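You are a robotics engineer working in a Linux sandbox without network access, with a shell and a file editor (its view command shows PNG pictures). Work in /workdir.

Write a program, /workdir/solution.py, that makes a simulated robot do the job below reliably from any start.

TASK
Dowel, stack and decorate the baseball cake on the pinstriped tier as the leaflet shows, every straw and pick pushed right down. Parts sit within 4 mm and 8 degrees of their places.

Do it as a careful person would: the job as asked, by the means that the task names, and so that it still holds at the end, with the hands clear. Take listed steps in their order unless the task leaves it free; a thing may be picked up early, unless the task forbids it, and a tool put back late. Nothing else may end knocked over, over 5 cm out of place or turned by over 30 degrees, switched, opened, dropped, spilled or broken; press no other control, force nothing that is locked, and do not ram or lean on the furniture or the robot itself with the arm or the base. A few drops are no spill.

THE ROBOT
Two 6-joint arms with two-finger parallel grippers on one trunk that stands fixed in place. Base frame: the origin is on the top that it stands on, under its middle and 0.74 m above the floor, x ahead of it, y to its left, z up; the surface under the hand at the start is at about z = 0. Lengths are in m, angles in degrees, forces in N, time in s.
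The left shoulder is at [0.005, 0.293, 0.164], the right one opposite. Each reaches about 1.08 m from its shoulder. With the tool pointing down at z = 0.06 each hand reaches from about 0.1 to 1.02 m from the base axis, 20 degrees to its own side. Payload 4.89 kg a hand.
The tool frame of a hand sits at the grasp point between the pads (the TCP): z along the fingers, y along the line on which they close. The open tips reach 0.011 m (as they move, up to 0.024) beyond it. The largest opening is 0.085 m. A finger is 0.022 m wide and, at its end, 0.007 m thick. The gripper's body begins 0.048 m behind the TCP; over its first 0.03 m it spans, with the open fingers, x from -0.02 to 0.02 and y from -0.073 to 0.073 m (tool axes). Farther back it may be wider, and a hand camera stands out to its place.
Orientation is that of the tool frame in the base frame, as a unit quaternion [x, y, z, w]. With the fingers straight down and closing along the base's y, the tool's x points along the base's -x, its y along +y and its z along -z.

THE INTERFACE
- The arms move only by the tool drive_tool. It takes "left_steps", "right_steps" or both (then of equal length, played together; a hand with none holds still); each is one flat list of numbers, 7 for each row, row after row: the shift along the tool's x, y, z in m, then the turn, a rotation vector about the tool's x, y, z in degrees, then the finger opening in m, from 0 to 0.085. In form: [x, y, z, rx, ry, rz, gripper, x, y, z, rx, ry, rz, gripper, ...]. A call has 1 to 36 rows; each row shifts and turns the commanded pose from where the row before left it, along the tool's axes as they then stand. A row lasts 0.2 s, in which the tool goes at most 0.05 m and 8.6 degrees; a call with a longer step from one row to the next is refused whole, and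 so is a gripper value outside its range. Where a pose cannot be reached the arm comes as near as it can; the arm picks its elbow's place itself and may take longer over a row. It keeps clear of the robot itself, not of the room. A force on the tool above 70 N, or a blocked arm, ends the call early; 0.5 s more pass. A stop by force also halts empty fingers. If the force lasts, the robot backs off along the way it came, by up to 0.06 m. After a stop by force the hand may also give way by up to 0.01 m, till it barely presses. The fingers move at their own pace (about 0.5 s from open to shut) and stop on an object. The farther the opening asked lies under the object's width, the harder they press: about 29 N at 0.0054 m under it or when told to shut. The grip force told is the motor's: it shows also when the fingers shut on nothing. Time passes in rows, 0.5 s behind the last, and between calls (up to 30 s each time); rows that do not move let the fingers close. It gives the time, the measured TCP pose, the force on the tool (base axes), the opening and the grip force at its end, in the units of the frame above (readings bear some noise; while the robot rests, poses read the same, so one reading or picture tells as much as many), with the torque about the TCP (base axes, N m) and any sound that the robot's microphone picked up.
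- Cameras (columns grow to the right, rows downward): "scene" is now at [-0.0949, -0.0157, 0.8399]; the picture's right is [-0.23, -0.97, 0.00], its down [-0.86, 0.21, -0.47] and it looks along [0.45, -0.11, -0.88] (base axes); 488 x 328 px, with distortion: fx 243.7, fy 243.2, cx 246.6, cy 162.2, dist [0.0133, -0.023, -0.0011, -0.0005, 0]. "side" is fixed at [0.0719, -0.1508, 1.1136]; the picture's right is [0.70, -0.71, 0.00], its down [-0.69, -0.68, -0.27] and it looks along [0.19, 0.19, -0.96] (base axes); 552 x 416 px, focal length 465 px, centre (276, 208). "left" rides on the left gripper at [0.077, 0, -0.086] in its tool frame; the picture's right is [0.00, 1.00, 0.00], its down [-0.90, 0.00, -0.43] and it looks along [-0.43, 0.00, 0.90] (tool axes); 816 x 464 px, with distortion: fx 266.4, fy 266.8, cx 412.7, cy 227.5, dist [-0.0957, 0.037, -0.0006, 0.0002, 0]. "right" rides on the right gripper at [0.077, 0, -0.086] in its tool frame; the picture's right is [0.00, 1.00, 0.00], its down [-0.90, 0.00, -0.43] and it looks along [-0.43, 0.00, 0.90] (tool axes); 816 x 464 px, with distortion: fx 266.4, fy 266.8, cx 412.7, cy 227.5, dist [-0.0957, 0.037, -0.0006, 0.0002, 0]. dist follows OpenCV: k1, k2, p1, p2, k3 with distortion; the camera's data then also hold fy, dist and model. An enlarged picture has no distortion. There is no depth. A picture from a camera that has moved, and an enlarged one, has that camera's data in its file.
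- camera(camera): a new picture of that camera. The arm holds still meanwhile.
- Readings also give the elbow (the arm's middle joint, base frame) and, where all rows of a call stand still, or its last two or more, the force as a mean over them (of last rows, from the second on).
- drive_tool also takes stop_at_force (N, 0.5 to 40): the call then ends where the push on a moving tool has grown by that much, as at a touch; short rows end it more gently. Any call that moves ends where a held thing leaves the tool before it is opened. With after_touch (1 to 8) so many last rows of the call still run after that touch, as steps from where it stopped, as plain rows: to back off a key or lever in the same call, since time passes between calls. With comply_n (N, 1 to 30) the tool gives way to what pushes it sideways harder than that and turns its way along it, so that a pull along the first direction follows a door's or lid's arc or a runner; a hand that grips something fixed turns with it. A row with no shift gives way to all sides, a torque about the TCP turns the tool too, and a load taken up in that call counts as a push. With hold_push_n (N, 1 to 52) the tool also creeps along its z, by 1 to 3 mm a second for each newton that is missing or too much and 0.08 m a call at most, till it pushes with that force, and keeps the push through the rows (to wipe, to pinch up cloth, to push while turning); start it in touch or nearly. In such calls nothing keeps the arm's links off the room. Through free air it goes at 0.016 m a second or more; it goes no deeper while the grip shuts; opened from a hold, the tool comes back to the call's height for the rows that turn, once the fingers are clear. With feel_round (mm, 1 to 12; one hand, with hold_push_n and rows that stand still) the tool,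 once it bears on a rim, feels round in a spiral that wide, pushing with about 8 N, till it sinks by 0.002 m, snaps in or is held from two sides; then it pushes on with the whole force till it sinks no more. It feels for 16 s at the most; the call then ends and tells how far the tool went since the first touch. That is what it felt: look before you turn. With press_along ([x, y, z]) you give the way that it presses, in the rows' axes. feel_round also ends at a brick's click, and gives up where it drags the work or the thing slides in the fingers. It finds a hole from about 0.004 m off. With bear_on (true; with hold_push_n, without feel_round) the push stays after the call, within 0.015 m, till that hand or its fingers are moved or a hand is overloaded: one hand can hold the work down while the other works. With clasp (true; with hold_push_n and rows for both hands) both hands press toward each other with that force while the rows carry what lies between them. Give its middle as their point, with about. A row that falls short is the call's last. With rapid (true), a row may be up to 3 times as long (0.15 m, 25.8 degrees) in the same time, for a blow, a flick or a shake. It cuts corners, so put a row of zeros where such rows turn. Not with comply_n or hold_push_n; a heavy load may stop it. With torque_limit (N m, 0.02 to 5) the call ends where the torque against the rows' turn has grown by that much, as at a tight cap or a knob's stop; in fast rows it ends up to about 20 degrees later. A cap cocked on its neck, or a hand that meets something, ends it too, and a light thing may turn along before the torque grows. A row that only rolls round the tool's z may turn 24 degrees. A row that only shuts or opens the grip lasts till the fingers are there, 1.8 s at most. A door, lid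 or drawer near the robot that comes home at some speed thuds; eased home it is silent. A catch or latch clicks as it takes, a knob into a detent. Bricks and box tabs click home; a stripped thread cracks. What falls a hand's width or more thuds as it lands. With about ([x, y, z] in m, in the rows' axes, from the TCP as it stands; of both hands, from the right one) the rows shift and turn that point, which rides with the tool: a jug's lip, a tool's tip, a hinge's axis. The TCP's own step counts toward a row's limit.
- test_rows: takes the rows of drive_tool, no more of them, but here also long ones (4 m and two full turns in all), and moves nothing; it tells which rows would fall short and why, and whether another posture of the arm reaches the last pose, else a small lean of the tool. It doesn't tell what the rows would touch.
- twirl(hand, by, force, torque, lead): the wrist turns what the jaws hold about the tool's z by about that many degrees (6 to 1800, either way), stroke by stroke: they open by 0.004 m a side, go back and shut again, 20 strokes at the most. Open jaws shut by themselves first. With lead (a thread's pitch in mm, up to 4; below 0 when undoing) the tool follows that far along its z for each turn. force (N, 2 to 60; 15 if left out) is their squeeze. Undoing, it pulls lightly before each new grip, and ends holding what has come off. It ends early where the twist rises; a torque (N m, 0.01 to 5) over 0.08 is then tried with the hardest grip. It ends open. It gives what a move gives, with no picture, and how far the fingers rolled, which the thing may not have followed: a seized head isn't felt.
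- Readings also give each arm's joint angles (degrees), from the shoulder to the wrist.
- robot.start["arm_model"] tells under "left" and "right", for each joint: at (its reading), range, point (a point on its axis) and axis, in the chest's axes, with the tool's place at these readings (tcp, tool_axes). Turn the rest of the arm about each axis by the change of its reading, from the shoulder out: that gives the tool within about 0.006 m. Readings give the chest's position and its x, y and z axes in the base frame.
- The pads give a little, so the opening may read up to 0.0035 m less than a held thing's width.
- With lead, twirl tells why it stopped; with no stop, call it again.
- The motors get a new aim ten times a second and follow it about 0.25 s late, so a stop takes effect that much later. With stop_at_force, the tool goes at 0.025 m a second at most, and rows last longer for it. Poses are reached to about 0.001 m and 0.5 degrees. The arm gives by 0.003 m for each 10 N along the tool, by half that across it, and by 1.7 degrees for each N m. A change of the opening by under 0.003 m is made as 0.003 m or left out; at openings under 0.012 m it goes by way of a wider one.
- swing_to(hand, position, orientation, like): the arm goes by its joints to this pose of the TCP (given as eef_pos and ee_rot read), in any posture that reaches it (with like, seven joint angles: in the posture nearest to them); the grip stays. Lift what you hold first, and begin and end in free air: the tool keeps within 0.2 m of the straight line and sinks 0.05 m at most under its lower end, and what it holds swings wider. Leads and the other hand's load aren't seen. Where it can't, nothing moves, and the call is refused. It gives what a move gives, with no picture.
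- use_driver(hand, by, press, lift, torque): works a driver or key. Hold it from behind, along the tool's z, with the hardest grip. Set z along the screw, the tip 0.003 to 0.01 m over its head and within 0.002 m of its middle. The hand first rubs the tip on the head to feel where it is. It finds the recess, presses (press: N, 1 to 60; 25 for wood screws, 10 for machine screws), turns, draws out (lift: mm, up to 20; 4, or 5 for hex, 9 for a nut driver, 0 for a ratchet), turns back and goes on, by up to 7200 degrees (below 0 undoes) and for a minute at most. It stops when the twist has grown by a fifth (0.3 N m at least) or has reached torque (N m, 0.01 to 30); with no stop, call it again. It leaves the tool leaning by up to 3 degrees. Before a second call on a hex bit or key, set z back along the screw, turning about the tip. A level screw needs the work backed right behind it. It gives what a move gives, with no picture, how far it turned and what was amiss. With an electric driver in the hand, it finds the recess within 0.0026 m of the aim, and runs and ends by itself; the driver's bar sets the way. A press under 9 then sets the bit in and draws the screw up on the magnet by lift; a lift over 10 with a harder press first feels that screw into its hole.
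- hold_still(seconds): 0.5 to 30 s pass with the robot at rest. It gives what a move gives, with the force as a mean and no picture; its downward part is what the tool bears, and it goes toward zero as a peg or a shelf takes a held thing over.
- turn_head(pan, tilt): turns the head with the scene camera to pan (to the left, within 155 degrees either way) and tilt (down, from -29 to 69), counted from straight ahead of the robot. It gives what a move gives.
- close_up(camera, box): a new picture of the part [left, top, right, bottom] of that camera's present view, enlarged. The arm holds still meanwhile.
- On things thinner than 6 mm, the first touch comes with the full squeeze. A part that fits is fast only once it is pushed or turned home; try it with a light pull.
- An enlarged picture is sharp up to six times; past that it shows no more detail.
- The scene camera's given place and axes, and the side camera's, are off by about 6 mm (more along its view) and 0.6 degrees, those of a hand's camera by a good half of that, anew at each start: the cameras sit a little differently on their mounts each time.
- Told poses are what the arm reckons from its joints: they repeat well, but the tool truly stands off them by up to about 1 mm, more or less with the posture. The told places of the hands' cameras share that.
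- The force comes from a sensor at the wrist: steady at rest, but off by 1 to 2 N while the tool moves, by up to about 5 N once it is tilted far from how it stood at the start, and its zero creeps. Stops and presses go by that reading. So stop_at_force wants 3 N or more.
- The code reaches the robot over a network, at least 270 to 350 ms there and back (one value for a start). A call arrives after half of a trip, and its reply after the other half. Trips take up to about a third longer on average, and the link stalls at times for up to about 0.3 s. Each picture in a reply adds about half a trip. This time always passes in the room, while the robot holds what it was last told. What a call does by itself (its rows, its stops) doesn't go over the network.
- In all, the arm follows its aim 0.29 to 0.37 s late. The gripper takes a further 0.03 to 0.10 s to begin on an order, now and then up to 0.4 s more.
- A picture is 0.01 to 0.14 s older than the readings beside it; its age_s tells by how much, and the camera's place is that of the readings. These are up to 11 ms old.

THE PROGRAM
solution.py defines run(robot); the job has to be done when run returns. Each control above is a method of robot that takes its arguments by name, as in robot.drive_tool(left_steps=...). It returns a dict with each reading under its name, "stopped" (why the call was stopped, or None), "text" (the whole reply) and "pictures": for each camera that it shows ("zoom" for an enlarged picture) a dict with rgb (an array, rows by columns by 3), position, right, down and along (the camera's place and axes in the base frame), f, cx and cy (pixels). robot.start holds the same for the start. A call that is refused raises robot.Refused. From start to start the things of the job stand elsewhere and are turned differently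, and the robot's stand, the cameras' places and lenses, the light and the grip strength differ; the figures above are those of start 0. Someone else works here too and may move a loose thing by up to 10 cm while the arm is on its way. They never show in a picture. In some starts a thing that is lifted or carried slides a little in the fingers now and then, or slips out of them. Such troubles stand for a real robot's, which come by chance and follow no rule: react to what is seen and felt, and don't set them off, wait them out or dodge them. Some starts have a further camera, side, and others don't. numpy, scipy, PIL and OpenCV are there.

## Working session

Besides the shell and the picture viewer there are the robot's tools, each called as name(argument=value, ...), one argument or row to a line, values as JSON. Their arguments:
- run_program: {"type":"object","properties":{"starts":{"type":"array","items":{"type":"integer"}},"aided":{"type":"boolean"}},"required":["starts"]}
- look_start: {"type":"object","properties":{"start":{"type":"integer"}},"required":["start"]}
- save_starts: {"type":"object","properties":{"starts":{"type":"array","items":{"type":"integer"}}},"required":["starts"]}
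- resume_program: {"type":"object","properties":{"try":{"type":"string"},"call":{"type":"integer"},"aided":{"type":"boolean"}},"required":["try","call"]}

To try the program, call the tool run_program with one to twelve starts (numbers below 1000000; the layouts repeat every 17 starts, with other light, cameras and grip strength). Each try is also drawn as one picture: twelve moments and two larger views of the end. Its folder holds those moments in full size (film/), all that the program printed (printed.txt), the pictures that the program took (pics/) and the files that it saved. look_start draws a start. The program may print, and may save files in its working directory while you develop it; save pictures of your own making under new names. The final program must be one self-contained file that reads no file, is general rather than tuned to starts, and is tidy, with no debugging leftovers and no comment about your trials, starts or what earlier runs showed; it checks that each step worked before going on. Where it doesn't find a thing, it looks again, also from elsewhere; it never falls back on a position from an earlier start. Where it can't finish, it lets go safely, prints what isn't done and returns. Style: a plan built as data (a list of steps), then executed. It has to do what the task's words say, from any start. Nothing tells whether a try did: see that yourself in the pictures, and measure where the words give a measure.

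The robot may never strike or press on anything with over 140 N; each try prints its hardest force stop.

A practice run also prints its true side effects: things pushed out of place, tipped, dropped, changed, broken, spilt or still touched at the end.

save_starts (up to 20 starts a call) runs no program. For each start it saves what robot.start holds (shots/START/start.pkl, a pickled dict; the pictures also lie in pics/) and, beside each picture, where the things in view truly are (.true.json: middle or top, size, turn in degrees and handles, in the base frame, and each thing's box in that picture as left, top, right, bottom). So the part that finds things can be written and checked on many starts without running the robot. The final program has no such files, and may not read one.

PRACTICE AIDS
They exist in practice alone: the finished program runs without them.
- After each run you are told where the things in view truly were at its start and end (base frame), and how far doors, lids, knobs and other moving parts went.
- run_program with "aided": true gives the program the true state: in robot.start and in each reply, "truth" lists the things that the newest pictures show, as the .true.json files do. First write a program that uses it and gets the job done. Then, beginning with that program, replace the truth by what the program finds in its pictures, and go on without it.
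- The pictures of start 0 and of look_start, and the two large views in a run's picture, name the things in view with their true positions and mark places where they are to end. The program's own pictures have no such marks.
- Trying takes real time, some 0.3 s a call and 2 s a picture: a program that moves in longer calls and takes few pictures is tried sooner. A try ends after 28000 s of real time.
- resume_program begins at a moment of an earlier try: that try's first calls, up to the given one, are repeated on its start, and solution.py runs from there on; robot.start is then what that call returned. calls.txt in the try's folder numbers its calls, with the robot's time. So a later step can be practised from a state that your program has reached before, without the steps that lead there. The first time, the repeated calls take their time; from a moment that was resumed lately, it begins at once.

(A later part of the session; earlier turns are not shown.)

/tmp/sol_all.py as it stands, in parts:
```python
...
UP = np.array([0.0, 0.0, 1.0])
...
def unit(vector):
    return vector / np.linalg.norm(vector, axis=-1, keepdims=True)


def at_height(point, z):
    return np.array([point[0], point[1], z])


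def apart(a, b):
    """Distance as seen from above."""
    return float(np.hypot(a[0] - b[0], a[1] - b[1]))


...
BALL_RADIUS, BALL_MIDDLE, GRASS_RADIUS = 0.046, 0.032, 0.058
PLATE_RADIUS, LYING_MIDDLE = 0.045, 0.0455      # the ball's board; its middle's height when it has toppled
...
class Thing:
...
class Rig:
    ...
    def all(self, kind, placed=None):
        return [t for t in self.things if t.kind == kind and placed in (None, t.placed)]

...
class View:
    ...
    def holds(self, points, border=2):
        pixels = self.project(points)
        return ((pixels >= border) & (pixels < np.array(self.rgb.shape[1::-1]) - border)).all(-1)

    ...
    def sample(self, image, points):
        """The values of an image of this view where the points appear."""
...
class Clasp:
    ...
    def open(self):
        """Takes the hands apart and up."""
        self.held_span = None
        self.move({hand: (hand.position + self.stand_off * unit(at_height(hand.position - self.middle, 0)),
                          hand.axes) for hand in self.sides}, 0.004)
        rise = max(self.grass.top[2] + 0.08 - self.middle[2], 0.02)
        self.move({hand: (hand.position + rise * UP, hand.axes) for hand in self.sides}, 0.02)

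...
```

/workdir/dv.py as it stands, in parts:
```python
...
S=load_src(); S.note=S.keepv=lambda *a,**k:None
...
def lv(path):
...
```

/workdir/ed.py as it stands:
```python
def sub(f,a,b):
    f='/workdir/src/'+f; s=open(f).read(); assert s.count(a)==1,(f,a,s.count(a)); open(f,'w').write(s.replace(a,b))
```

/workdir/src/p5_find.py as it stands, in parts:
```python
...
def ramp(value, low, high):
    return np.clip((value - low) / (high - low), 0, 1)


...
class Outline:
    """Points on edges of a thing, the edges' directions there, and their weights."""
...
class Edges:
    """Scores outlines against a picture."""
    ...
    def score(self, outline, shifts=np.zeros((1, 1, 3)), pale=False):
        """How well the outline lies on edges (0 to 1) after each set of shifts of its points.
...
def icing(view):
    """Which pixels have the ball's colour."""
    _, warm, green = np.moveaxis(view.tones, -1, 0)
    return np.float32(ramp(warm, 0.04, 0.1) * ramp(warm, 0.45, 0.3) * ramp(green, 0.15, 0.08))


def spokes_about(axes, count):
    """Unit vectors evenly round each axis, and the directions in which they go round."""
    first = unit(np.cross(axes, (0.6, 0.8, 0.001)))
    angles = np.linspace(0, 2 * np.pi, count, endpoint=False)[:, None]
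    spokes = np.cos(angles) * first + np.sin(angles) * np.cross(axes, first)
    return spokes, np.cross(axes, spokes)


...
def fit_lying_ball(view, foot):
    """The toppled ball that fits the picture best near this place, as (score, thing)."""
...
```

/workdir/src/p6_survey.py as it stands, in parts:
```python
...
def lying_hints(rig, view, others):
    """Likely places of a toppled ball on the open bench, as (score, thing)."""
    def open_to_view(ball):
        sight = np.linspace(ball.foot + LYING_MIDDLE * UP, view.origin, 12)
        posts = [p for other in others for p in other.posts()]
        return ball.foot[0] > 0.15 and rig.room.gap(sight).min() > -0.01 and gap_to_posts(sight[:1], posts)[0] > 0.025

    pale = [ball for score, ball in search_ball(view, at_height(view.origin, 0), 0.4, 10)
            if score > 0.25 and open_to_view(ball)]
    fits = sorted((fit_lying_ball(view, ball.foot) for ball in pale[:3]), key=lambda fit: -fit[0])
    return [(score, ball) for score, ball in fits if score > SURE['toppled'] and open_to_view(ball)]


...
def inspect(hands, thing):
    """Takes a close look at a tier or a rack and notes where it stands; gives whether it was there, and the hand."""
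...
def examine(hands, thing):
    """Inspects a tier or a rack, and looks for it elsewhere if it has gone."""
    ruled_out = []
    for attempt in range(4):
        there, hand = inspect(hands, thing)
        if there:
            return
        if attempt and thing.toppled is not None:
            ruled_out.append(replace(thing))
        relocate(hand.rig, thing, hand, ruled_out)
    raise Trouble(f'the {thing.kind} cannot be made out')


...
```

```bash
cd /workdir; cat src/p3_motion.py; cat runs/073_start58/log.txt
```

```text
# ---------------------------------------------------------------- moving

def eased(effort):
    """Where the rows end along a path, given the rows that it needs up to each of its points."""
    count = int(np.ceil(effort[-1])) + 2
    rise = np.arange(1, count + 1)
    speed = np.minimum(np.minimum(rise, rise[::-1]), 3)
    return np.interp(np.cumsum(speed) / speed.sum() * effort[-1], effort,
                     np.linspace(0, 1, len(effort)))


def rotation_between(a, b):
    """The turn from axes a to axes b, as a rotation vector in a's axes (degrees)."""
    return Rotation.from_matrix(np.swapaxes(a, -1, -2) @ b).as_rotvec(degrees=True)


class Hand:
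    """One arm with its gripper and camera."""

    def __init__(self, rig, name):
        self.rig, self.name, self.arm = rig, name, Arm(name)
        self.opening = float(np.clip(self.width, 0, 0.085))
        self.held = self.load = self.hold = None
        self.mount = np.zeros(6)
        self.grey = None

    def _read(self, key):
        return np.array(self.rig.state[f'{self.name}_{key}'], float)

    position = property(lambda self: self._read('eef_pos'))
    axes = property(lambda self: Rotation.from_quat(self._read('ee_rot')).as_matrix())
    joints = property(lambda self: np.delete(self._read('joint angles'), 2))
    force = property(lambda self: self._read('wrist_force'))
    width = property(lambda self: float(self._read('grip_width')))
    squeeze = property(lambda self: float(self._read('grasp_force')))
    gripping = property(lambda self: self.squeeze > 1.3 and self.width > 0.0025)
    partner = property(lambda self: next(h for h in self.rig.hands if h is not self))
    held_foot = property(lambda self: self.position + self.axes @ self.hold)

    def take(self, thing):
        """Notes that the thing now rides with this hand."""
        self.held, self.load = thing, thing.as_load(self.position, self.axes)
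        self.note_foot(thing.foot)

    def note_foot(self, foot):
        self.hold = self.axes.T @ (foot - self.position)

    def release(self, opening):
        self.held = self.load = None
        self.grip(opening)

    def obstacle(self, joints=None):
        """The arm as balls, for the other arm to avoid."""
        centres, radii, _ = self.arm.body(self.joints if joints is None else joints,
                                          self.opening, self.load)
        return centres.reshape(-1, 3), np.tile(radii, len(centres))

    def space(self, ignore=(), partner=True):
        posts = [p for thing in self.rig.things if thing not in (*ignore, self.held) for p in thing.posts()]
        return Space(self.arm, self.rig.room, posts + [self.partner.arm.column()],
                     self.partner.obstacle() if partner else None)

    def between(self, position, axes, shares):
        """Rows (position, axes, opening) at these shares of the straight way to a pose."""
        origin, first = self.position, self.axes
        twist = rotation_between(first, axes)
        return [(origin + share * (position - origin),
                 first @ Rotation.from_rotvec(share * twist, degrees=True).as_matrix(), self.opening)
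                for share in shares]

    def along(self, path):
        """Rows that follow a list of postures."""
        rows = []
        for a, b in zip(path, path[1:]):
            dense = np.linspace(a, b, 120)
            positions, axes = self.arm.poses(dense)
            steps = np.maximum.reduce([
                np.linalg.norm(np.diff(positions, axis=0), axis=1) / 0.045,
                np.linalg.norm(rotation_between(axes[:-1], axes[1:]), axis=1) / 8,
                np.full(119, abs(b - a).max() / 119 / 9 + 1e-9)])
            shares = eased(np.r_[0, np.cumsum(steps)])
            rows += [(*pose, self.opening) for pose in zip(*self.arm.poses(a + np.outer(shares, b - a)))]
        return rows

    def follow(self, rows, settle=2, **options):
        """Drives through the rows; gives why it stopped early, or None."""
        return self.rig.drive({self: rows + rows[-1:] * settle}, **options)

    def line(self, position, axes=None, step=0.03, **options):
        axes = self.axes if axes is None else axes
        effort = max(np.linalg.norm(position - self.position) / step,
                     np.linalg.norm(rotation_between(self.axes, axes)) / 6, 1e-6)
        return self.follow(self.between(position, axes, eased(np.array([0, effort]))), **options)

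    def check(self, stopped):
        """Raises if the held thing is gone, or if more than its sliding has stopped the move."""
        if self.held and not self.gripping:
            raise Trouble(f'the {self.held.kind} has slipped out')
        if stopped and 'left the tool' not in stopped:
            raise Trouble(stopped)

    def go(self, position, axes=None, step=0.03, **options):
        """Goes along a straight line through free air."""
        for _ in range(4):
            stopped = self.line(position, axes, step, **options)
            self.check(stopped)
            if not stopped:
                return

    def rise(self, height, step=0.03):
        self.go(self.position + height * UP, step=step)

    def feel(self, position, axes=None, step=0.001, force=3):
        """Goes toward a place till it is there or touches something; tells whether it touched."""
        for _ in range(4):
            stopped = self.line(position, axes, step, stop_at_force=force)
            if not stopped or 'left the tool' not in stopped:
                break
            self.check(stopped)
        return bool(stopped)

    def way_to(self, joints, ignore=(), partner=True):
        return self.space(ignore, partner).route(self.joints, joints, self.opening, self.load)

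    def travel(self, joints, ignore=(), shoo=True):
        """Goes to a posture by a free way; with `shoo` the other arm makes way if it has to."""
        for _ in range(4):
            path, slack = self.way_to(joints, ignore)
            if shoo and slack < -0.003:
                alone, better = self.way_to(joints, ignore, partner=False)
                if better > slack + 0.002:
                    self.partner.make_way(densely(alone)[::-3])
                    path, slack = self.way_to(joints, ignore)
            if path is None:
                raise OutOfReach(f'no free way for the {self.name} arm')
            self.check(self.follow(self.along(path)))
            if np.linalg.norm(self.arm.poses(joints)[0][0] - self.position) < 0.004:
                return
        raise Trouble(f'the {self.name} arm falls short of its goal')

    def grip(self, opening):
        self.opening = float(opening)
        return self.follow([(self.position, self.axes, self.opening)], settle=1)

    def rest_postures(self):
        grid = itertools.product(range(-60, 101, 16), (-50, -35, -20, -5, 10), (30, 55, 80, 105, 125))
        joints = np.array([(q1, q2, q3, q2 + q3, 90, np.clip(self.joints[5], -90, 90))
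                           for q1, q2, q3 in grid], float)
        positions = self.arm.poses(joints)[0]
        reach = np.linalg.norm((positions * self.arm.mirror - Arm.SHOULDER)[:, :2], axis=1)
        ahead = Arm.UPPER * np.sin(np.radians(joints[:, 1])) + Arm.FORE * np.sin(np.radians(joints[:, 3]))
        return joints[(positions[:, 2] > 0.38) & (reach > 0.2) & (ahead > 0.04)]

    def make_way(self, postures):
        """Moves clear of these postures of the other arm, if it is in their way."""
        self.keep_clear(*self.partner.obstacle(postures))

    def keep_clear(self, *needed):
        """Goes to a rest posture away from these balls (centres, radii), if the arm is near them."""
        def room_left(joints):
            centres, radii, _ = self.arm.body(joints, self.opening)
            return np.array([gap_between(c, radii, *needed).min() for c in centres])

        now = room_left(self.joints)[0]
        if now > 0.06:
            return
        space, rests = self.space(), self.rest_postures()
        floor = np.minimum(space.gaps(self.joints, self.opening)[0], 0.015) - 0.001
        rests = rests[(space.gaps(rests, self.opening) >= floor).all(1)]
        rests = rests[space.shoulder_gap(self.joints[0], rests[:, 0]) >= min(floor[HOUSING], 0.005)]
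        room = room_left(rests)
        merit = np.minimum(room, 0.06) * 10 + np.minimum(room, 0.15) - abs(rests - self.joints).max(1) * 5e-4
        for index in [i for i in np.argsort(-merit) if room[i] > now + 0.005][:8]:
            path, _ = self.way_to(rests[index])
            if path is not None:
                self.check(self.follow(self.along(path)))
                return


class Rig:
    """The robot, its newest readings, and what it knows of the bench."""

    def __init__(self, robot):
        self.robot, self.state = robot, dict(robot.start)
        self.room, self.things = Room(), []
        self.wide_views, self.mistaken, self.barred_ways = [], [], []
        self.tightness = 0
        self.lenses = robot.start['pictures']
        self.left, self.right = self.hands = Hand(self, 'left'), Hand(self, 'right')

    def call(self, control, **arguments):
        try:
            reply = getattr(self.robot, control)(**arguments)
        except self.robot.Refused as refusal:
            raise Trouble(f'{control} refused: {refusal}') from refusal
        self.state.update(reply)
        assert self.state['time_s'] < DEV.get('limit', 2400), 'time limit'  # dev
        return reply

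    def drive(self, moves, **options):
        """Plays rows of poses for one hand or both; gives why it stopped early, or None."""
        count, steps = max(map(len, moves.values())), {}
        for hand, rows in moves.items():
            position, axes, steps[hand] = hand.position, hand.axes, []
            for goal, goal_axes, opening in rows + rows[-1:] * (count - len(rows)):
                steps[hand].append([*(axes.T @ (goal - position)),
                                    *rotation_between(axes, goal_axes), opening])
                position, axes = goal, goal_axes
        for first in range(0, count, 36):
            chunk = {f'{hand.name}_steps': np.round(rows[first:first + 36], 6).ravel().tolist()
                     for hand, rows in steps.items()}
            stopped = self.call('drive_tool', **chunk, **options)['stopped']
            if stopped:
                return stopped
        return None

    def give_berth(self, berth):
        for hand in self.hands:
            hand.arm.berth = berth

    def all(self, kind, placed=None):
        return [t for t in self.things if t.kind == kind and placed in (None, t.placed)]

    def riders(self, thing):
        """Everything that the thing carries."""
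        return [r for t in self.things if t.on is thing for r in (t, *self.riders(t))]

    def shift(self, thing, seen):
        """Notes that the thing, with all that it carries, stands as seen."""
        old, twist = thing.foot, seen.yaw - thing.yaw
        for moved in (thing, *self.riders(thing)):
            moved.foot = seen.foot + turn('z', twist) @ (moved.foot - old)
            moved.yaw += twist
        thing.toppled = seen.toppled

    def note_fall(self, tier, place, seat):
        """Notes where to look for a tier that fell at this place: on its seat if over the rod, else on the bench."""
        threaded = apart(place, seat.foot) < 0.012
        tier.foot, tier.on = (seat.top, seat) if threaded else (at_height(place, 0.0), None)

    def the(self, kind):
        found = self.all(kind)
        if not found:
            raise Trouble(f'the {kind} has not been found')
        return found[0]


# ---------------------------------------------------------------- choosing how to stand

ROUND_YAWS = np.arange(0.0, 360.0, 10.0)
TILTS = tuple((0, pitch) for pitch in (0, -8, 8, -16, 16, -24, 24, -32, 32))


@dataclass
class Visit:
    """An upright stroke of the tool, with what the camera has to see from its top."""
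    spot: np.ndarray            # TCP at the lower end
    rise: float
    opening: float
    sights: list                # points that must be in view from the top
    ignore: list = field(default_factory=list)
    onto: Thing = None          # the finger tips may come right down to this thing
    aside: float = 0.0          # the TCP stands this far from the spot toward the camera's side
    back: float = 0.0           # and this far back along the fingers
    unseen: list = ()           # further things that do not count as hiding the sights

    def tcp(self, axes):
        return self.spot + self.aside * unit(axes[..., 0] * [1, 1, 0]) - self.back * axes[..., 2]

    def postures(self, arm, axes):
        """Joint angles by orientation and level."""
        levels = self.tcp(axes)[:, None] + np.outer(np.linspace(0, self.rise, 3), UP)
        return arm.solve(levels.reshape(-1, 3), np.repeat(axes, 3, axis=0)).reshape(len(axes), 3, 6)

    def costs(self, hand, axes, partner=True):
        """For each orientation: 0 with room to spare, rising as it gets tight; inf if blocked."""
        joints = self.postures(hand.arm, axes)
        space = hand.space(self.ignore, partner)
        shoulder = space.shoulder_gap(hand.joints[0], joints[:, 0, 0])
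        if self.onto:
            space = hand.space([*self.ignore, self.onto], partner)
            space.posts += [(x, y, r, foot, top - 0.016, 0) for x, y, r, foot, top, _ in self.onto.posts()]
        gap = space.gaps(joints.reshape(-1, 6), self.opening).reshape(len(axes), 3, -1).min(1)
        gap[:, HOUSING] = np.minimum(gap[:, HOUSING], shoulder)
        cost = ((np.maximum(0.015 - gap, 0) / 0.005) ** 2).sum(1)
        cost += np.maximum(30 - joints[:, :, 2].min(1), 0) / 10
        cost += np.maximum(abs(joints[:, :, 5]).max(1) - 155, 0) / 10
        cost[(gap < LEAST_GAP + 0.0005).any(1)] = np.inf
        space = hand.space([*self.ignore, *self.unseen], partner)
        for index in np.flatnonzero(np.isfinite(cost)):
            camera = self.tcp(axes[index]) + self.rise * UP + axes[index] @ CAMERA
            if not in_sight(space, joints[index, -1], camera, self.sights):
                cost[index] += 8
        return np.where(np.isfinite(cost), cost, np.inf)


def in_sight(space, joints, camera, targets):
    """Whether neither a thing nor an arm stands between the camera and the targets."""
    if not len(targets):
        return True
    rays = np.concatenate([np.linspace(camera, target, 24)[2:-2] for target in targets])
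    centres, radii, groups = space.arm.body(joints, 0.0)
    arms = [(centres[0, groups <= UPPER_ARM], radii[groups <= UPPER_ARM])]
    arms += [space.other] if space.other is not None else []
    return (gap_to_posts(rays, space.posts).min() > 0.004
            and all(gap_between(rays, 0.0, *balls).min() > 0.005 for balls in arms))


@dataclass
class Job:
    """Taking a thing and setting it down, with the ways to hold the tool that suit it."""
    pick: Visit
    place: Visit
    yaws: tuple = tuple(ROUND_YAWS)     # of the tool when it takes the thing
    turns: list = None                  # from there to setting it down; None for any
    tilts: tuple = TILTS                # about the tool's x and y, the smallest first
    yaw_costs: tuple = 0.0
    swing: float = 0.0                  # a further tilt about the tool's y on the way

    def pick_axes(self, tilt):
        return np.array([fingers_down(yaw) for yaw in self.yaws]) @ turn('xy', tilt)

    def place_axes(self, tilt):
        yaws = ROUND_YAWS if self.turns is None else np.add.outer(self.turns, self.yaws).ravel()
        return replace(self, yaws=yaws).pick_axes(tilt) @ turn('y', self.swing)


@dataclass
class Stance:
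    """How one hand does a job."""
    job: Job
    hand: Hand
    cost: float
    pick_axes: np.ndarray
    place_axes: np.ndarray

    picking = property(lambda self: self.job.pick.postures(self.hand.arm, self.pick_axes[None])[0])
    placing = property(lambda self: self.job.place.postures(self.hand.arm, self.place_axes[None])[0])


def best_stance(hand, job, partner):
    """The hand's cheapest stance for the job, or None."""
    best = None
    for tilt in job.tilts:
        tilt_cost = np.hypot(*tilt) / 12
        if best and best.cost <= tilt_cost:
            break
        pick_axes = job.pick_axes(tilt)
        pick_cost = job.pick.costs(hand, pick_axes, partner) + job.yaw_costs
        if not np.isfinite(pick_cost).any():
            continue
        place_axes = job.place_axes(tilt)
        cost = pick_cost[:, None] + job.place.costs(hand, place_axes, partner) + tilt_cost
        if job.turns is not None:
            cost[np.tile(np.eye(len(job.yaws)) == 0, len(job.turns))] = np.inf
        rolls = [np.nan_to_num(visit.postures(hand.arm, axes)[:, 0, 5])
                 for visit, axes in ((job.pick, pick_axes), (job.place, place_axes))]
        cost += (abs(rolls[0] - hand.joints[5])[:, None] + abs(rolls[0][:, None] - rolls[1])) / 400
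        i, j = np.unravel_index(np.argmin(cost), cost.shape)
        if np.isfinite(cost[i, j]) and (best is None or cost[i, j] < best.cost):
            best = Stance(job, hand, cost[i, j], pick_axes[i], place_axes[j])
    return best


def least_cost(rig, job):
    stances = filter(None, (best_stance(hand, job, partner=False) for hand in rig.hands))
    return min((stance.cost for stance in stances), default=np.inf)


def choose_stance(rig, job):
    """Chooses the hand and its stance, and has the other arm make way for it."""
    stances = filter(None, (best_stance(hand, job, partner=False) for hand in rig.hands))
    for stance in sorted(stances, key=lambda s: s.cost + 3 * s.hand.arm.distance(job.pick.spot)):
        hand, picking, placing = stance.hand, stance.picking, stance.placing
        hand.partner.make_way(np.concatenate([picking, placing, np.linspace(picking[-1], placing[-1], 8),
                                              np.linspace(hand.joints, picking[-1], 6)]))
        stance = best_stance(hand, job, partner=True)
        if stance and hand.way_to(stance.picking[-1], partner=False)[0] is not None:
            note('stance', hand.name, round(stance.cost, 1), round(np.degrees(np.arccos(min(1, -stance.pick_axes[2, 2])))))  # dev
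            return stance
    raise OutOfReach('no arm can get there')
 594 topple 0.012289869427680969 [-0.9513 -0.1677  0.2588]
 604 ball [-1.1  0.6  0. ]
 623 pinch [ -0.1  -0.1 -19.2] 0.0808 17.9
 652 measure ball 0.29 [ 4. 10.]
 652 lying 0.4 0.23 [ 0.4733 -0.5577  0.0455] [-0.762  -0.0447 -0.646 ]
 657 measure ball 0.28 [-4. 18.]
 657 lying 0.39 0.24 [ 0.473  -0.5581  0.0455] [-0.7706 -0.0528 -0.6351]
 657 ball [ 0.473  -0.5581  0.    ] (129, 4) base[0.467, -0.558, 0.041] y-44.0 t128 z[-0.034, 0.117]
 657 stance right 5.3 18
 657 hook 4 [(0, 18)] [ 0.5796 -0.5508  0.    ]
 679 touch [-0.2 -0.5 -1.7] [1.  0.7 0.8]
 684   part None [ 0.5  0.9 -2.5] [0.8 0.5 4. ] base[0.489, -0.556, 0.044] y-74.0 t98 z[-0.025, 0.114]
 690   part None [-0.8  0.1  2. ] [0.8 0.1 1.8] base[0.512, -0.555, 0.052] y-108.0 t75 z[-0.021, 0.125]
 696   part None [ 1.  -0.7 10.7] [1.7 0.6 1.5] base[0.531, -0.554, 0.057] y-128.0 t55 z[-0.018, 0.133]
 706 measure ball 0.0 [-24.  24.]
 706 lying 0.23 -0.08 [ 0.7279 -0.3647  0.0455] [ 0.1599  0.1521 -0.9753]
 715 lying 0.26 0.16 [ 0.4697 -0.1343  0.0455] [0.7028 0.6738 0.2282]
 723 measure ball 0.17 [-18. -12.]
 723 lying 0.1 0.16 [ 0.4331 -0.166   0.0455] [-0.5793 -0.7676 -0.2742]
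 723 lying 0.23 -0.04 [0.4204 0.1077 0.0455] [-0.2266  0.1269 -0.9657]
 723 lying 0.22 -0.04 [0.3845 0.1627 0.0455] [-0.4021  0.6015 -0.6903]
 738 lying 0.12 0.02 [0.1565 0.2117 0.0455] [-0.4614 -0.0334 -0.8866]
 738 lying 0.26 -0.01 [0.4521 0.1361 0.0455] [ 0.4204  0.6671 -0.6149]
 747 lying 0.25 0.22 [ 0.508  -0.0404  0.0455] [0.9933 0.1078 0.0415]
 747 lying 0.21 0.35 [0.5193 0.0158 0.0455] [ 0.1468 -0.9602  0.2377]
 747 lying 0.23 0.02 [ 0.353  -0.0578  0.0455] [-0.9469 -0.321   0.0167]
 759 measure ball 0.1 [24. 12.]
 759 lying 0.12 0.14 [ 0.5582 -0.0115  0.0455] [ 0.9924 -0.0764 -0.0963]
 770 lying 0.17 0.15 [0.3419 0.1259 0.0455] [-0.8968 -0.442  -0.0194]
 780 measure ball 0.14 [-20.  24.]
 780 lying 0.18 -0.0 [0.3109 0.1098 0.0455] [-0.188   0.143  -0.9717]
```

```bash
cd /workdir; ls runs/073_start58 | head -50; cat dv.py t_v.py; grep -n "def search_ball" -A32 src/p5_find.py; grep -n "def fit_lying_ball" -B45 -A40 src/p5_find.py
```

```text
001_pre_ball.pkl
002_examine_ball.pkl
003_examine_ball.pkl
004_examine_ball.pkl
005_relocate.pkl
006_relocate.pkl
007_examine_ball.pkl
008_relocate.pkl
009_relocate.pkl
010_relocate.pkl
011_examine_ball.pkl
012_relocate.pkl
013_relocate.pkl
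014_examine_ball.pkl
015_relocate.pkl
calls.txt
film
film.png
log.txt
pics
printed.txt
solution.py
import os,pickle,cv2,numpy as np,glob
G={}
def load_src():
    src=''.join(open(f).read() for f in sorted(glob.glob('/workdir/src/p[0-9]*.py')))
    import types,sys
    m=types.ModuleType('sol'); sys.modules['sol']=m; open('/tmp/sol_all.py','w').write(src); exec(compile(src,'/tmp/sol_all.py','exec'),m.__dict__); return m
S=load_src(); S.note=S.keepv=lambda *a,**k:None
np.set_printoptions(precision=4,suppress=True,linewidth=170)
def lv(path):
    d=pickle.load(open(path,'rb')); v=S.View.__new__(S.View); v.__dict__.update(d['view']); v.rgb=np.ascontiguousarray(cv2.imdecode(v.rgb,1)[:,:,::-1]); v.extra={k:x for k,x in d.items() if k!='view'}
    if getattr(v,'grey',None) is None:
        v.grey=v.measure_grey()
        if 'first_' not in path and 'glance' not in path:
            h='left' if 'left.pkl' in path else 'right' if 'right.pkl' in path else None
            h=h or ('left' if 'straw' in path or 'rod' in path else 'right')
            f=lv(os.path.dirname(path)+'/first_%s.pkl'%h); v.grey=f.grey
    return v
def bgr(v): return np.ascontiguousarray(v.rgb[:,:,::-1])
from tile import tile
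import sim,os
def tw(s):
    w=sim.world(s%17,S.__dict__); return w
def of(w,k): return [t for t in w if t.kind==k]
FIRST=[d for d in sorted(glob.glob('runs/018_start*')+glob.glob('runs/020_start*'))]
D20=sorted(glob.glob('runs/020_start*'))
def sn(d): return int(d.split('start')[-1])
def mount_of(d):
    f=d+'/mount.pkl'
    if not os.path.exists(f):
        fs=sorted(glob.glob(d+'/cal*.pkl')); h=fs[0].split('_')[-1][:-4]
        pickle.dump((h,S.fit_mount([lv(x) for x in fs+[d+'/first_%s.pkl'%h]],of(tw(sn(d)),'base')[0])),open(f,'wb'))
    return pickle.load(open(f,'rb'))
from dv import *
import sys
ims=[]
for pat in sys.argv[2:]:
    for f in sorted(glob.glob(pat)):
        v=lv(f); im=bgr(v); cv2.putText(im,f.split('start')[-1][:-4],(5,22),0,0.8,(0,0,255),2); ims.append(im)
c=int(sys.argv[1]); tile(ims,cols=c,size=(1632//c,928//c))
108:def search_ball(view, middle, reach, count):
109-    """The best matches for the ball from afar: a pale disc that is warmer than all around it."""
110-    xs, ys = (np.arange(-span, span + 0.002, 0.004) for span in np.broadcast_to(reach, 2))
111-    feet = middle + np.stack(np.meshgrid(xs, ys, [0.0]), -1).reshape(-1, 3)
112-    middles = (feet + BALL_MIDDLE * UP)[:, None]
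113-    rays = unit(middles - view.origin)
114-    across, angles = unit(np.cross(rays, view.tool[:, 0])), np.radians(np.arange(0, 360, 15))[:, None]
115-    spokes = BALL_RADIUS * (np.cos(angles) * across + np.sin(angles) * np.cross(rays, across))
116-    _, warm, green = np.moveaxis(view.tones, -1, 0)
117-    pale = np.float32(ramp(np.hypot(warm - 0.2, green), 0.4, 0.25))
118-    inner, outer = (view.sample(np.float32(warm), middles + share * spokes) for share in (0.85, 1.15))
119-    inside = np.mean([view.sample(pale, middles + share * spokes) for share in (0.3, 0.55, 0.8)], axis=0)
120-    scores = (ramp(inner - outer, 0.02, 0.1) * inside * view.holds(middles + 1.15 * spokes)).mean(1)
121-    found = []
122-    for _ in range(count):
123-        best = scores.argmax()
124-        near = np.linalg.norm(feet - feet[best], axis=1) < 0.07
125-        found.append((float(scores[best]), Thing('ball', feet[near & (scores > scores[best] - 0.02)].mean(0))))
126-        scores[near] = 0
127-    return found
128-
129-
130-def hints(view, kind, middle, reach, count, stacked=False):
131-    """Likely places of a thing in a wide picture, as (score, thing)."""
132-    found = (search_ball(view, middle, reach, count) if kind == 'ball'
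133-             else search(view, kind, middle, reach, stacked, count))
134-    return [(score, thing) for score, thing in found if score > HINT[kind]]
135-
136-
137-# ---------------------------------------------------------------- measuring by edges
138-
139-@dataclass
140-class Outline:
258-    scores = np.array([view.sample(red, ball.foot + stitches @ turn('z', yaw).T).mean() for yaw in yaws])
259-    return yaws[scores.argmax()]
260-
261-
262-def icing(view):
263-    """Which pixels have the ball's colour."""
264-    _, warm, green = np.moveaxis(view.tones, -1, 0)
265-    return np.float32(ramp(warm, 0.04, 0.1) * ramp(warm, 0.45, 0.3) * ramp(green, 0.15, 0.08))
266-
267-
268-def spokes_about(axes, count):
269-    """Unit vectors evenly round each axis, and the directions in which they go round."""
270-    first = unit(np.cross(axes, (0.6, 0.8, 0.001)))
271-    angles = np.linspace(0, 2 * np.pi, count, endpoint=False)[:, None]
272-    spokes = np.cos(angles) * first + np.sin(angles) * np.cross(axes, first)
273-    return spokes, np.cross(axes, spokes)
274-
275-
276-def lying_looks(view, middles, tops):
277-    """For balls with these middles and axes: the outline, points on the icing, and which of those show."""
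278-    middles, tops = middles[:, None], tops[:, None]
279-    sight, plate = unit(middles - view.origin), middles - BALL_MIDDLE * tops
280-    depth = ((plate - view.origin) * tops).sum(-1)
281-
282-    def bare(points):
283-        rays = points - view.origin
284-        crossing = view.origin + rays * (depth / (rays * tops).sum(-1))[..., None]
285-        covered = (depth > 0) & (np.linalg.norm(crossing - plate, axis=-1) < PLATE_RADIUS)
286-        return ~covered & (((points - plate) * tops).sum(-1) > 0.003)
287-
288-    spokes, rounds = spokes_about(sight, 24)
289-    grazing = np.arccos(BALL_RADIUS / np.linalg.norm(middles[0] - view.origin))
290-    limb, *skin = (middles + BALL_RADIUS * (np.sin(angle) * spokes - np.cos(angle) * sight)
291-                   for angle in (grazing, 0.4, 0.75, 1.05))
292-    spokes, plate_rounds = spokes_about(tops, 24)
293-    rim, bore = plate + PLATE_RADIUS * spokes, plate + 0.0088 * spokes[:, ::2]
294-    rays, openness = unit(rim - view.origin), abs((sight * tops).sum(-1))
295-    shown = ((depth > 0) | (((rim - middles) * rays).sum(-1) < 0)
296-             | (np.linalg.norm(np.cross(rim - middles, rays), axis=-1) > BALL_RADIUS))
297-    parts = [(limb, rounds, bare(limb)), (rim, plate_rounds, shown * np.maximum(openness, 0.4)),
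298-             (bore, plate_rounds[:, ::2], (depth > 0) * openness * np.ones(12))]
299-    skin = np.concatenate(skin, 1)
300-    return Outline(*(np.concatenate(part, 1) for part in zip(*parts))), skin, bare(skin)
301-
302-
303:def fit_lying_ball(view, foot):
304-    """The toppled ball that fits the picture best near this place, as (score, thing)."""
305-    chance, pale = np.random.default_rng(0), icing(view)
306-    middles = foot + LYING_MIDDLE * UP + chance.uniform(-0.025, 0.025, (100, 3)) * [1, 1, 0]
307-    tops = np.zeros_like(middles)
308-    for count, spread, blur in ((12000, 0.3, 0.004), (5000, 0.2, 0.003), (2500, 0.1, 0.002),
309-                                (1000, 0.05, 0.001), (1000, 0.02, 0.001)):
310-        parents = chance.integers(len(middles), size=count)
311-        middles = middles[parents] + chance.normal(size=(count, 3)) * spread * [0.02, 0.02, 0]
312-        tops = unit(tops[parents] + chance.normal(size=(count, 3)) * spread)
313-        outline, skin, bare = lying_looks(view, middles, tops)
314-        edges = Edges(view, middles[0], blur).score(outline) * outline.weights.sum(1) / 40
315-        colour = ((view.sample(pale, skin) - 0.5 * bare) * (2 * bare - 1) * view.holds(skin)).mean(1)
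316-        scores = (edges + colour) * (tops[:, 2] < 0.25)
317-        best = np.argsort(-scores)[:count // 60]
318-        middles, tops = middles[best], tops[best]
319-    note('lying', round(edges[best[0]], 2), round(colour[best[0]], 2), middles[0], tops[0])  # dev
320-    return scores[best[0]], Thing('ball', at_height(middles[0], 0), toppled=tops[0])
321-
322-
323-def rack_outline(view, rack):
324-    corners = [rack.point((x * RACK_SIZE[0] / 2, y * RACK_SIZE[1] / 2, 0))
325-               for x, y in ((1, 1), (-1, 1), (-1, -1), (1, -1), (1, 1))]
326-    sides = list(zip(corners, corners[1:]))
327-    return joined(*(edge(a + RACK_TOP * UP, b + RACK_TOP * UP) for a, b in sides),
328-                  *(edge(a, b) for a, b in sides if np.cross(b - a, view.origin - a)[2] < 0))
329-
330-
331-def fit_rack(view, rack):
332-    """The rack as the edges of its top place it."""
333-    edges, fits = Edges(view, rack.foot, 0.0008), []
334-    for yaw in rack.yaw + np.arange(-4, 4.1, 0.5):
335-        shift, score = edges.slide(rack_outline(view, replace(rack, yaw=yaw)), 0.006, 0.001)
336-        fits.append((score, yaw, tuple(rack.foot + shift)))
337-    _, yaw, foot = max(fits)
338-    return replace(rack, foot=np.array(foot), yaw=yaw)
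339-
340-
341-def colour_of(kind, tones):
342-    """How well the tones fit the colour of a kind of stick."""
343-    _, warm, green = np.moveaxis(tones, -1, 0)
```

```bash
cd /workdir; python3 t_v.py 3 'runs/073_start58/004*' 'runs/073_start58/005*' 'runs/073_start58/006*' 'runs/073_start58/008*' 'runs/073_start58/009*' 'runs/073_start58/010*' 'runs/073_start58/012*' 'runs/073_start58/013*' 'runs/073_start58/015*'
```

```text
(no output)
```

View /workdir/v/a.png

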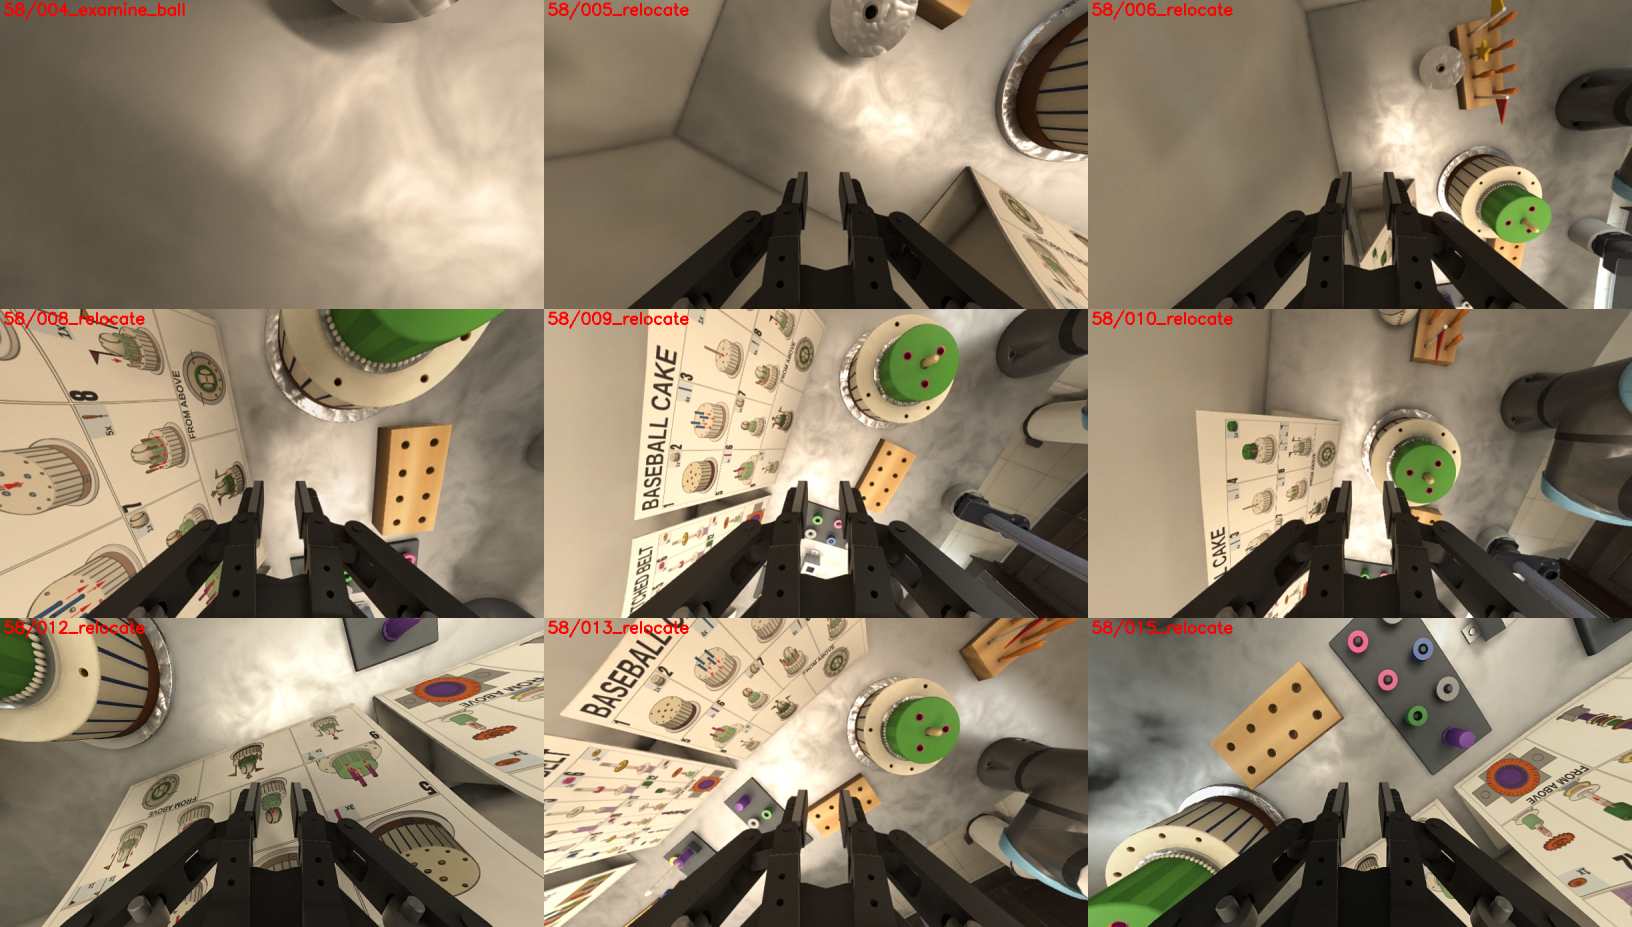

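```bash
cd /workdir; sed -n 1,106p src/p5_find.py; sed -n 137,200p src/p5_find.py; cat > t_ly.py <<'E'
from dv import *
import time
for f in ('005','006','010'):
    v=lv(glob.glob('runs/073_start58/%s*'%f)[0])
    t=time.time(); s,b=S.fit_lying_ball(v,np.array([0.454,-0.557,0])); print(f,s,b.foot,b.toppled,time.time()-t)
E
python3 t_ly.py
```

```text
# ---------------------------------------------------------------- finding things

SURE = {'base': 0.7, 'grass': 0.5, 'ball': 0.65, 'rack': 0.45, 'toppled': 0.28}
HINT = {'base': 0.7, 'grass': 0.3, 'ball': 0.8, 'rack': 0.5}
YAW_SEARCH = {'base': (360, 2), 'grass': (120, 4), 'ball': (180, 6), 'rack': (180, 2)}
BORDER = ([(x, y) for x in np.linspace(-0.9, 0.9, 10) for y in (1, -1)]
          + [(x, y) for x in (1, -1) for y in np.linspace(-0.8, 0.8, 6)])


def ramp(value, low, high):
    return np.clip((value - low) / (high - low), 0, 1)


def on_ball(arc, side, outward=0.0):
    """A point by one of the ball's two seams, `arc` degrees from the top toward the front."""
    latitude = np.radians(24 + arc ** 2 / 550) + outward / BALL_RADIUS
    arc = np.radians(arc)
    return BALL_MIDDLE * UP + (BALL_RADIUS + 0.0005) * np.array(
        [np.cos(latitude) * np.sin(arc), side * np.sin(latitude), np.cos(latitude) * np.cos(arc)])


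def dark_spots(view, point, size):
    """How much darker each pixel is than the surroundings of a spot of this size."""
    pixels = size / view.pixel_size(point)
    shrink = min(1.0, 15 / pixels)
    light = view.tones[..., LIGHT]
    small = cv2.resize(light, None, fx=shrink, fy=shrink, interpolation=cv2.INTER_AREA)
    kernel = cv2.getStructuringElement(cv2.MORPH_ELLIPSE, (int(pixels * shrink) | 1,) * 2)
    around = cv2.resize(cv2.morphologyEx(small, cv2.MORPH_CLOSE, kernel), light.shape[::-1])
    return ramp(around - light, 0.08, 0.45)


def redness(view, point, blur):
    """How much redder each pixel is than the ball's icing around it."""
    green, pixel = view.tones[..., GREEN], view.pixel_size(point)
    around = cv2.blur(np.clip(green, -0.02, 0.05), (int(0.02 / pixel),) * 2)
    return ramp(around - cv2.GaussianBlur(green, (0, 0), max(blur / pixel - 0.7, 0.3)), 0.005, 0.00006 / blur + 0.01)


def probes(view, kind, middle, stacked):
    """What a thing looks like: (image, heights, points in its frame, weight).

    The least of the image's values at those heights counts, as a mean over the points."""
    light, warm, green = np.moveaxis(view.tones, -1, 0)
    if kind == 'rack':
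        wood = ramp(np.hypot(warm, green), 0.15, 0.33) * (warm > -0.2) * (green < 0.45)
        inside, outside = ([(x * (RACK_SIZE[0] / 2 + gap), y * (RACK_SIZE[1] / 2 + gap)) for x, y in BORDER]
                           for gap in (-0.004, 0.005))
        spine = [(x, 0) for x in np.linspace(-0.08, 0.08, 9)]
        return [(wood, (0, RACK_TOP), inside, 0.7), (wood, (RACK_TOP,), spine, 0.3),
                (wood, (0, RACK_TOP), outside, -0.8)]
    top = TOPS[kind]
    dark = dark_spots(view, middle + top * UP, 0.024)
    if kind == 'grass':
        plain = 1 - ramp(green, 0.25, 0.45) * (1 - dark)
        holes = GRASS_HOLES + ([] if stacked or middle[2] > 0 else [np.zeros(3)])
        return [(np.maximum(dark, plain), (top,), holes, 1),
                (plain, (top,), ring(0.05, range(0, 360, 30)), -1),
                (plain, (top,), ring(0.03, (0, 120, 240)) + ring(0.016, range(0, 360, 60)), -1)]
    plain = 1 - ramp(np.hypot(warm - 0.12, green), 0.4, 0.25) * ramp(light, -0.7, -0.4) * (1 - dark)
    if kind == 'base':
        between = ring(0.086, (16, -16, 48, -48, 80, -80, 105, -105, 150, -150, 180))
        found = [(dark, (top,), CANDLE_HOLES + PENNANT_HOLES, 1 if stacked else 0.6),
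                 (plain, (top,), between, -1)]
        return found if stacked else found + [(dark, (top,), STRAW_HOLES + [np.zeros(3)], 0.4),
                                              (plain, (top,), ring(0.062, range(0, 360, 30)), -0.5)]
    red = redness(view, middle + top * UP, 0.002)
    found = [(dark, (top,), [np.zeros(3)], 0.3), (plain, (top,), ring(0.01, range(0, 360, 45)), -0.5)]
    for arc in (5, 16, 27, 38):
        for outward, weight in ((0, 0.175), (0.01, -0.08), (-0.01, -0.08)):
            points = [on_ball(way * arc, side, outward) for way in (1, -1) for side in (1, -1)]
            found.append((red if weight > 0 else np.maximum(red, plain), (points[0][2],), points, weight))
    return found


def search(view, kind, middle, reach, stacked=False, count=1):
    """The best matches for a thing within `reach` of a place, as (score, thing)."""
    step = 0.002
    pad = int(0.115 / step)
    size = (np.broadcast_to(reach, 2) / step).astype(int)
    xs, ys = (step * np.arange(-n - pad, n + pad + 1) for n in size)
    grid = middle + np.stack([*np.meshgrid(xs, ys, indexing='ij'), np.zeros((len(xs), len(ys)))], -1)
    layers = []
    for image, heights, points, weight in probes(view, kind, middle, stacked):
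        level = np.min([view.sample(np.float32(image), grid + z * UP) * view.holds(grid + z * UP)
                        for z in heights], axis=0)
        layers.append((cv2.GaussianBlur(level, (0, 0), 0.6) * np.float32(weight / len(points)),
                       np.array(points)[:, :2]))
    rows, columns = 2 * size + 1
    best, best_yaw = np.full((rows, columns), -np.inf, np.float32), np.zeros((rows, columns))
    for yaw in range(0, *YAW_SEARCH[kind]):
        total = np.zeros((rows, columns), np.float32)
        for level, points in layers:
            for i, j in np.rint(points @ turn('z', yaw)[:2, :2].T / step).astype(int) + pad:
                total += level[i:i + rows, j:j + columns]
        best_yaw[total > best] = yaw
        best = np.maximum(best, total)
    found = []
    for _ in range(count):
        i, j = np.unravel_index(best.argmax(), best.shape)
        found.append((float(best[i, j]), Thing(kind, grid[i + pad, j + pad], best_yaw[i, j])))
        best[max(i - 35, 0):i + 35, max(j - 35, 0):j + 35] = -np.inf
    return found

# ---------------------------------------------------------------- measuring by edges

@dataclass
class Outline:
    """Points on edges of a thing, the edges' directions there, and their weights."""
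    points: np.ndarray
    tangents: np.ndarray
    weights: np.ndarray


def joined(*outlines):
    return Outline(*map(np.concatenate, zip(*map(astuple, outlines))))


def arc(centre, radius, angles=range(0, 360, 12), weight=1.0):
    spokes = np.array(ring(1.0, angles))
    return Outline(centre + radius * spokes, np.cross(UP, spokes), np.full(len(spokes), weight / len(spokes)))


def edge(start, end, count=20, weight=1.0):
    return Outline(np.linspace(start, end, count + 2)[1:-1], np.tile(unit(end - start), (count, 1)),
                   np.full(count, weight / count))


class Edges:
    """Scores outlines against a picture."""

    def __init__(self, view, point, blur):
        self.view = view
        self.slopes = view.slopes(max(blur / view.pixel_size(point), 0.6))

    def score(self, outline, shifts=np.zeros((1, 1, 3)), pale=False):
        """How well the outline lies on edges (0 to 1) after each set of shifts of its points.

        With `pale`, an edge counts against it unless the brighter side is on the outline's left."""
        view, points = self.view, outline.points + shifts
        along = unit(view.project(outline.points + 1e-4 * outline.tangents) - view.project(outline.points))
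        right, down = (view.sample(slope, points) for slope in self.slopes)
        leftward = right * along[..., 1:] - down * along[..., :1]
        across = np.linalg.norm(leftward, axis=-1)
        lengthwise = np.linalg.norm(right * along[..., :1] + down * along[..., 1:], axis=-1)
        strength = np.sqrt(np.minimum(across, 0.5)) * 2 * np.maximum(across - lengthwise, 0) / (across + 0.01)
        if pale:
            strength *= np.clip(leftward[..., LIGHT] / 0.03, -1, 1)
        return (strength * view.holds(points) * outline.weights).sum(-1) / outline.weights.sum(-1)

    def slide(self, outline, reach, step, axes=np.eye(3)[:2]):
        """The shift along the axes that fits the outline best, and its score."""
        centre = np.zeros(3)
        for reach, step in ((reach, step), (step, step / 4)):
            ticks = np.arange(-reach, reach + step / 2, step)
            shifts = centre + np.array(list(itertools.product(ticks, repeat=len(axes)))) @ axes
            scores = self.score(outline, shifts[:, None])
            centre = shifts[scores.argmax()]
        return centre, float(scores.max())


def hole_outline(centre, radius):
    return joined(arc(centre, radius + CHAMFER), arc(centre - CHAMFER * UP, radius))


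def holes_of(kind):
    """A tier's holes as (place in its frame, radius)."""
    if kind == 'base':
005 0.369360412734145 [ 0.457 -0.552  0.   ] [-0.446  0.198 -0.873] 2.4548420906066895
006 0.5236858526706141 [ 0.457 -0.559  0.   ] [-0.501 -0.101 -0.859] 1.9861254692077637
010 0.2495410335462755 [ 0.458 -0.558  0.   ] [-0.387 -0.048 -0.921] 2.123732328414917
```

```bash
cd /workdir; cat > /tmp/e.py <<'E'
from ed import sub
sub('p5_find.py','''def search_ball(view, middle, reach, count):
    """The best matches for the ball from afar: a pale disc that is warmer than all around it."""
    xs, ys = (np.arange(-span, span + 0.002, 0.004) for span in np.broadcast_to(reach, 2))
    feet = middle + np.stack(np.meshgrid(xs, ys, [0.0]), -1).reshape(-1, 3)
    middles = (feet + BALL_MIDDLE * UP)[:, None]
    rays = unit(middles - view.origin)
    across, angles = unit(np.cross(rays, view.tool[:, 0])), np.radians(np.arange(0, 360, 15))[:, None]
    spokes = BALL_RADIUS * (np.cos(angles) * across + np.sin(angles) * np.cross(rays, across))
    _, warm, green = np.moveaxis(view.tones, -1, 0)
    pale = np.float32(ramp(np.hypot(warm - 0.2, green), 0.4, 0.25))
    inner, outer = (view.sample(np.float32(warm), middles + share * spokes) for share in (0.85, 1.15))
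    inside = np.mean([view.sample(pale, middles + share * spokes) for share in (0.3, 0.55, 0.8)], axis=0)
    scores = (ramp(inner - outer, 0.02, 0.1) * inside * view.holds(middles + 1.15 * spokes)).mean(1)
    found = []
    for _ in range(count):
        best = scores.argmax()
        near = np.linalg.norm(feet - feet[best], axis=1) < 0.07
        found.append((float(scores[best]), Thing('ball', feet[near & (scores > scores[best] - 0.02)].mean(0))))
        scores[near] = 0
    return found
''','''def spokes_about(axes, count):
    """Unit vectors evenly round each axis, and the directions in which they go round."""
    first = unit(np.cross(axes, (0.6, 0.8, 0.001)))
    angles = np.linspace(0, 2 * np.pi, count, endpoint=False)[:, None]
    spokes = np.cos(angles) * first + np.sin(angles) * np.cross(axes, first)
    return spokes, np.cross(axes, spokes)


def pale_discs(view, feet):
    """How well an upright ball fits each place from afar: a pale disc that is warmer than all around it."""
    middles = (feet + BALL_MIDDLE * UP)[:, None]
    spokes = BALL_RADIUS * spokes_about(unit(middles - view.origin), 24)[0]
    _, warm, green = np.moveaxis(view.tones, -1, 0)
    pale = np.float32(ramp(np.hypot(warm - 0.2, green), 0.4, 0.25))
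    inner, outer = (view.sample(np.float32(warm), middles + share * spokes) for share in (0.85, 1.15))
    inside = np.mean([view.sample(pale, middles + share * spokes) for share in (0.3, 0.55, 0.8)], axis=0)
    return (ramp(inner - outer, 0.02, 0.1) * inside * view.holds(middles + 1.15 * spokes)).mean(1)


def round_edges(view, feet):
    """How well a lying ball fits each place by its outline alone, for its board may hide the icing."""
    middles = (feet + LYING_MIDDLE * UP)[:, None]
    spokes, rounds = spokes_about(unit(middles - view.origin), 24)
    outline = Outline(middles + 1.04 * BALL_RADIUS * spokes, rounds, np.ones(24))
    return Edges(view, at_height(view.origin, LYING_MIDDLE), 0.003).score(outline)


def search_ball(view, middle, reach, count, looks=pale_discs):
    """The best matches for the ball within `reach` of a place, as (score, thing)."""
    xs, ys = (np.arange(-span, span + 0.002, 0.004) for span in np.broadcast_to(reach, 2))
    feet = middle + np.stack(np.meshgrid(xs, ys, [0.0]), -1).reshape(-1, 3)
    scores, found = looks(view, feet), []
    for _ in range(count):
        best = scores.argmax()
        near = np.linalg.norm(feet - feet[best], axis=1) < 0.07
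        found.append((float(scores[best]), Thing('ball', feet[near & (scores > scores[best] - 0.02)].mean(0))))
        scores[near] = 0
    return found
''')
s=open('src/p5_find.py').read()
a=s.rindex('def spokes_about'); b=s.index('def lying_looks')
open('src/p5_find.py','w').write(s[:a]+s[b:])
sub('p6_survey.py','''    pale = [ball for score, ball in search_ball(view, at_height(view.origin, 0), 0.4, 10)
            if score > 0.25 and open_to_view(ball)]
    fits = sorted((fit_lying_ball(view, ball.foot) for ball in pale[:3]), key=lambda fit: -fit[0])
''','''    likely = []
    for looks in (pale_discs, round_edges):
        likely += [ball for score, ball in search_ball(view, at_height(view.origin, 0), 0.4, 10, looks) if score > 0.25
                   and open_to_view(ball) and all(apart(ball.foot, other.foot) > 0.02 for other in likely)][:2]
    fits = sorted((fit_lying_ball(view, ball.foot) for ball in likely), key=lambda fit: -fit[0])
''')
sub('p6_survey.py','''    ruled_out = []
    for attempt in range(4):
        there, hand = inspect(hands, thing)
        if there:
            return
        if attempt and thing.toppled is not None:
            ruled_out.append(replace(thing))
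''','''    ruled_out, last_known = [], thing.foot
    for attempt in range(4):
        there, hand = inspect(hands, thing)
        if there:
            return
        if attempt and thing.toppled is not None:
            ruled_out.append(replace(thing))
            thing.foot = last_known
''')
E
python3 /tmp/e.py; cat t_46.py; ls runs/0[5-7]*/*relocate.pkl | wc -l; for d in runs/0[4-7]*; do n=$(ls $d/*relocate.pkl 2>/dev/null | wc -l); [ $n -gt 0 ] && grep -q "lying" $d/log.txt && echo $d $n; done
```

```text
from dv import *
exec(open('src/dev.py').read().split('def save_world')[1].join(['def save_world','']),S.__dict__)
class Robot:
    class Refused(Exception): pass
def rig_of(d,w):
    w=pickle.load(open(d+'/'+w+'.world','rb'))
    r=Robot(); r.start=pickle.load(open('shots/0/start.pkl','rb')); rig=S.Rig(r); S.load_world(rig,w); return rig
if __name__=='__main__':
    rig=rig_of('runs/038_start46','w_checking_the_cameras'); print(rig.room)
    ball=rig.the('ball'); h=rig.right
    for tilt in S.LOOK_TILTS:
        offset=-S.fingers_down(0,tilt)@(S.CAMERA+0.2*S.CLEAR_RAY)
        visit=S.Visit(ball.top+offset[2]*S.UP,0.0,h.opening,[ball.top],aside=offset[0])
        axes=np.array([S.fingers_down(y,tilt) for y in S.ROUND_YAWS]); J=visit.postures(h.arm,axes)[:,0]
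        g=h.space(partner=False).gaps(J,h.opening); i=g.min(1).argmax(); print(tilt,J[i].round(),g[i],h.space().shoulder_gap(h.joints[0],J[i:i+1,0]))
    print(h.joints)
515
runs/061_start58 1
runs/062_start58 3
runs/063_start58 1
runs/064_start58 1
runs/065_start58 1
runs/070_start65 6
runs/073_start58 8
```

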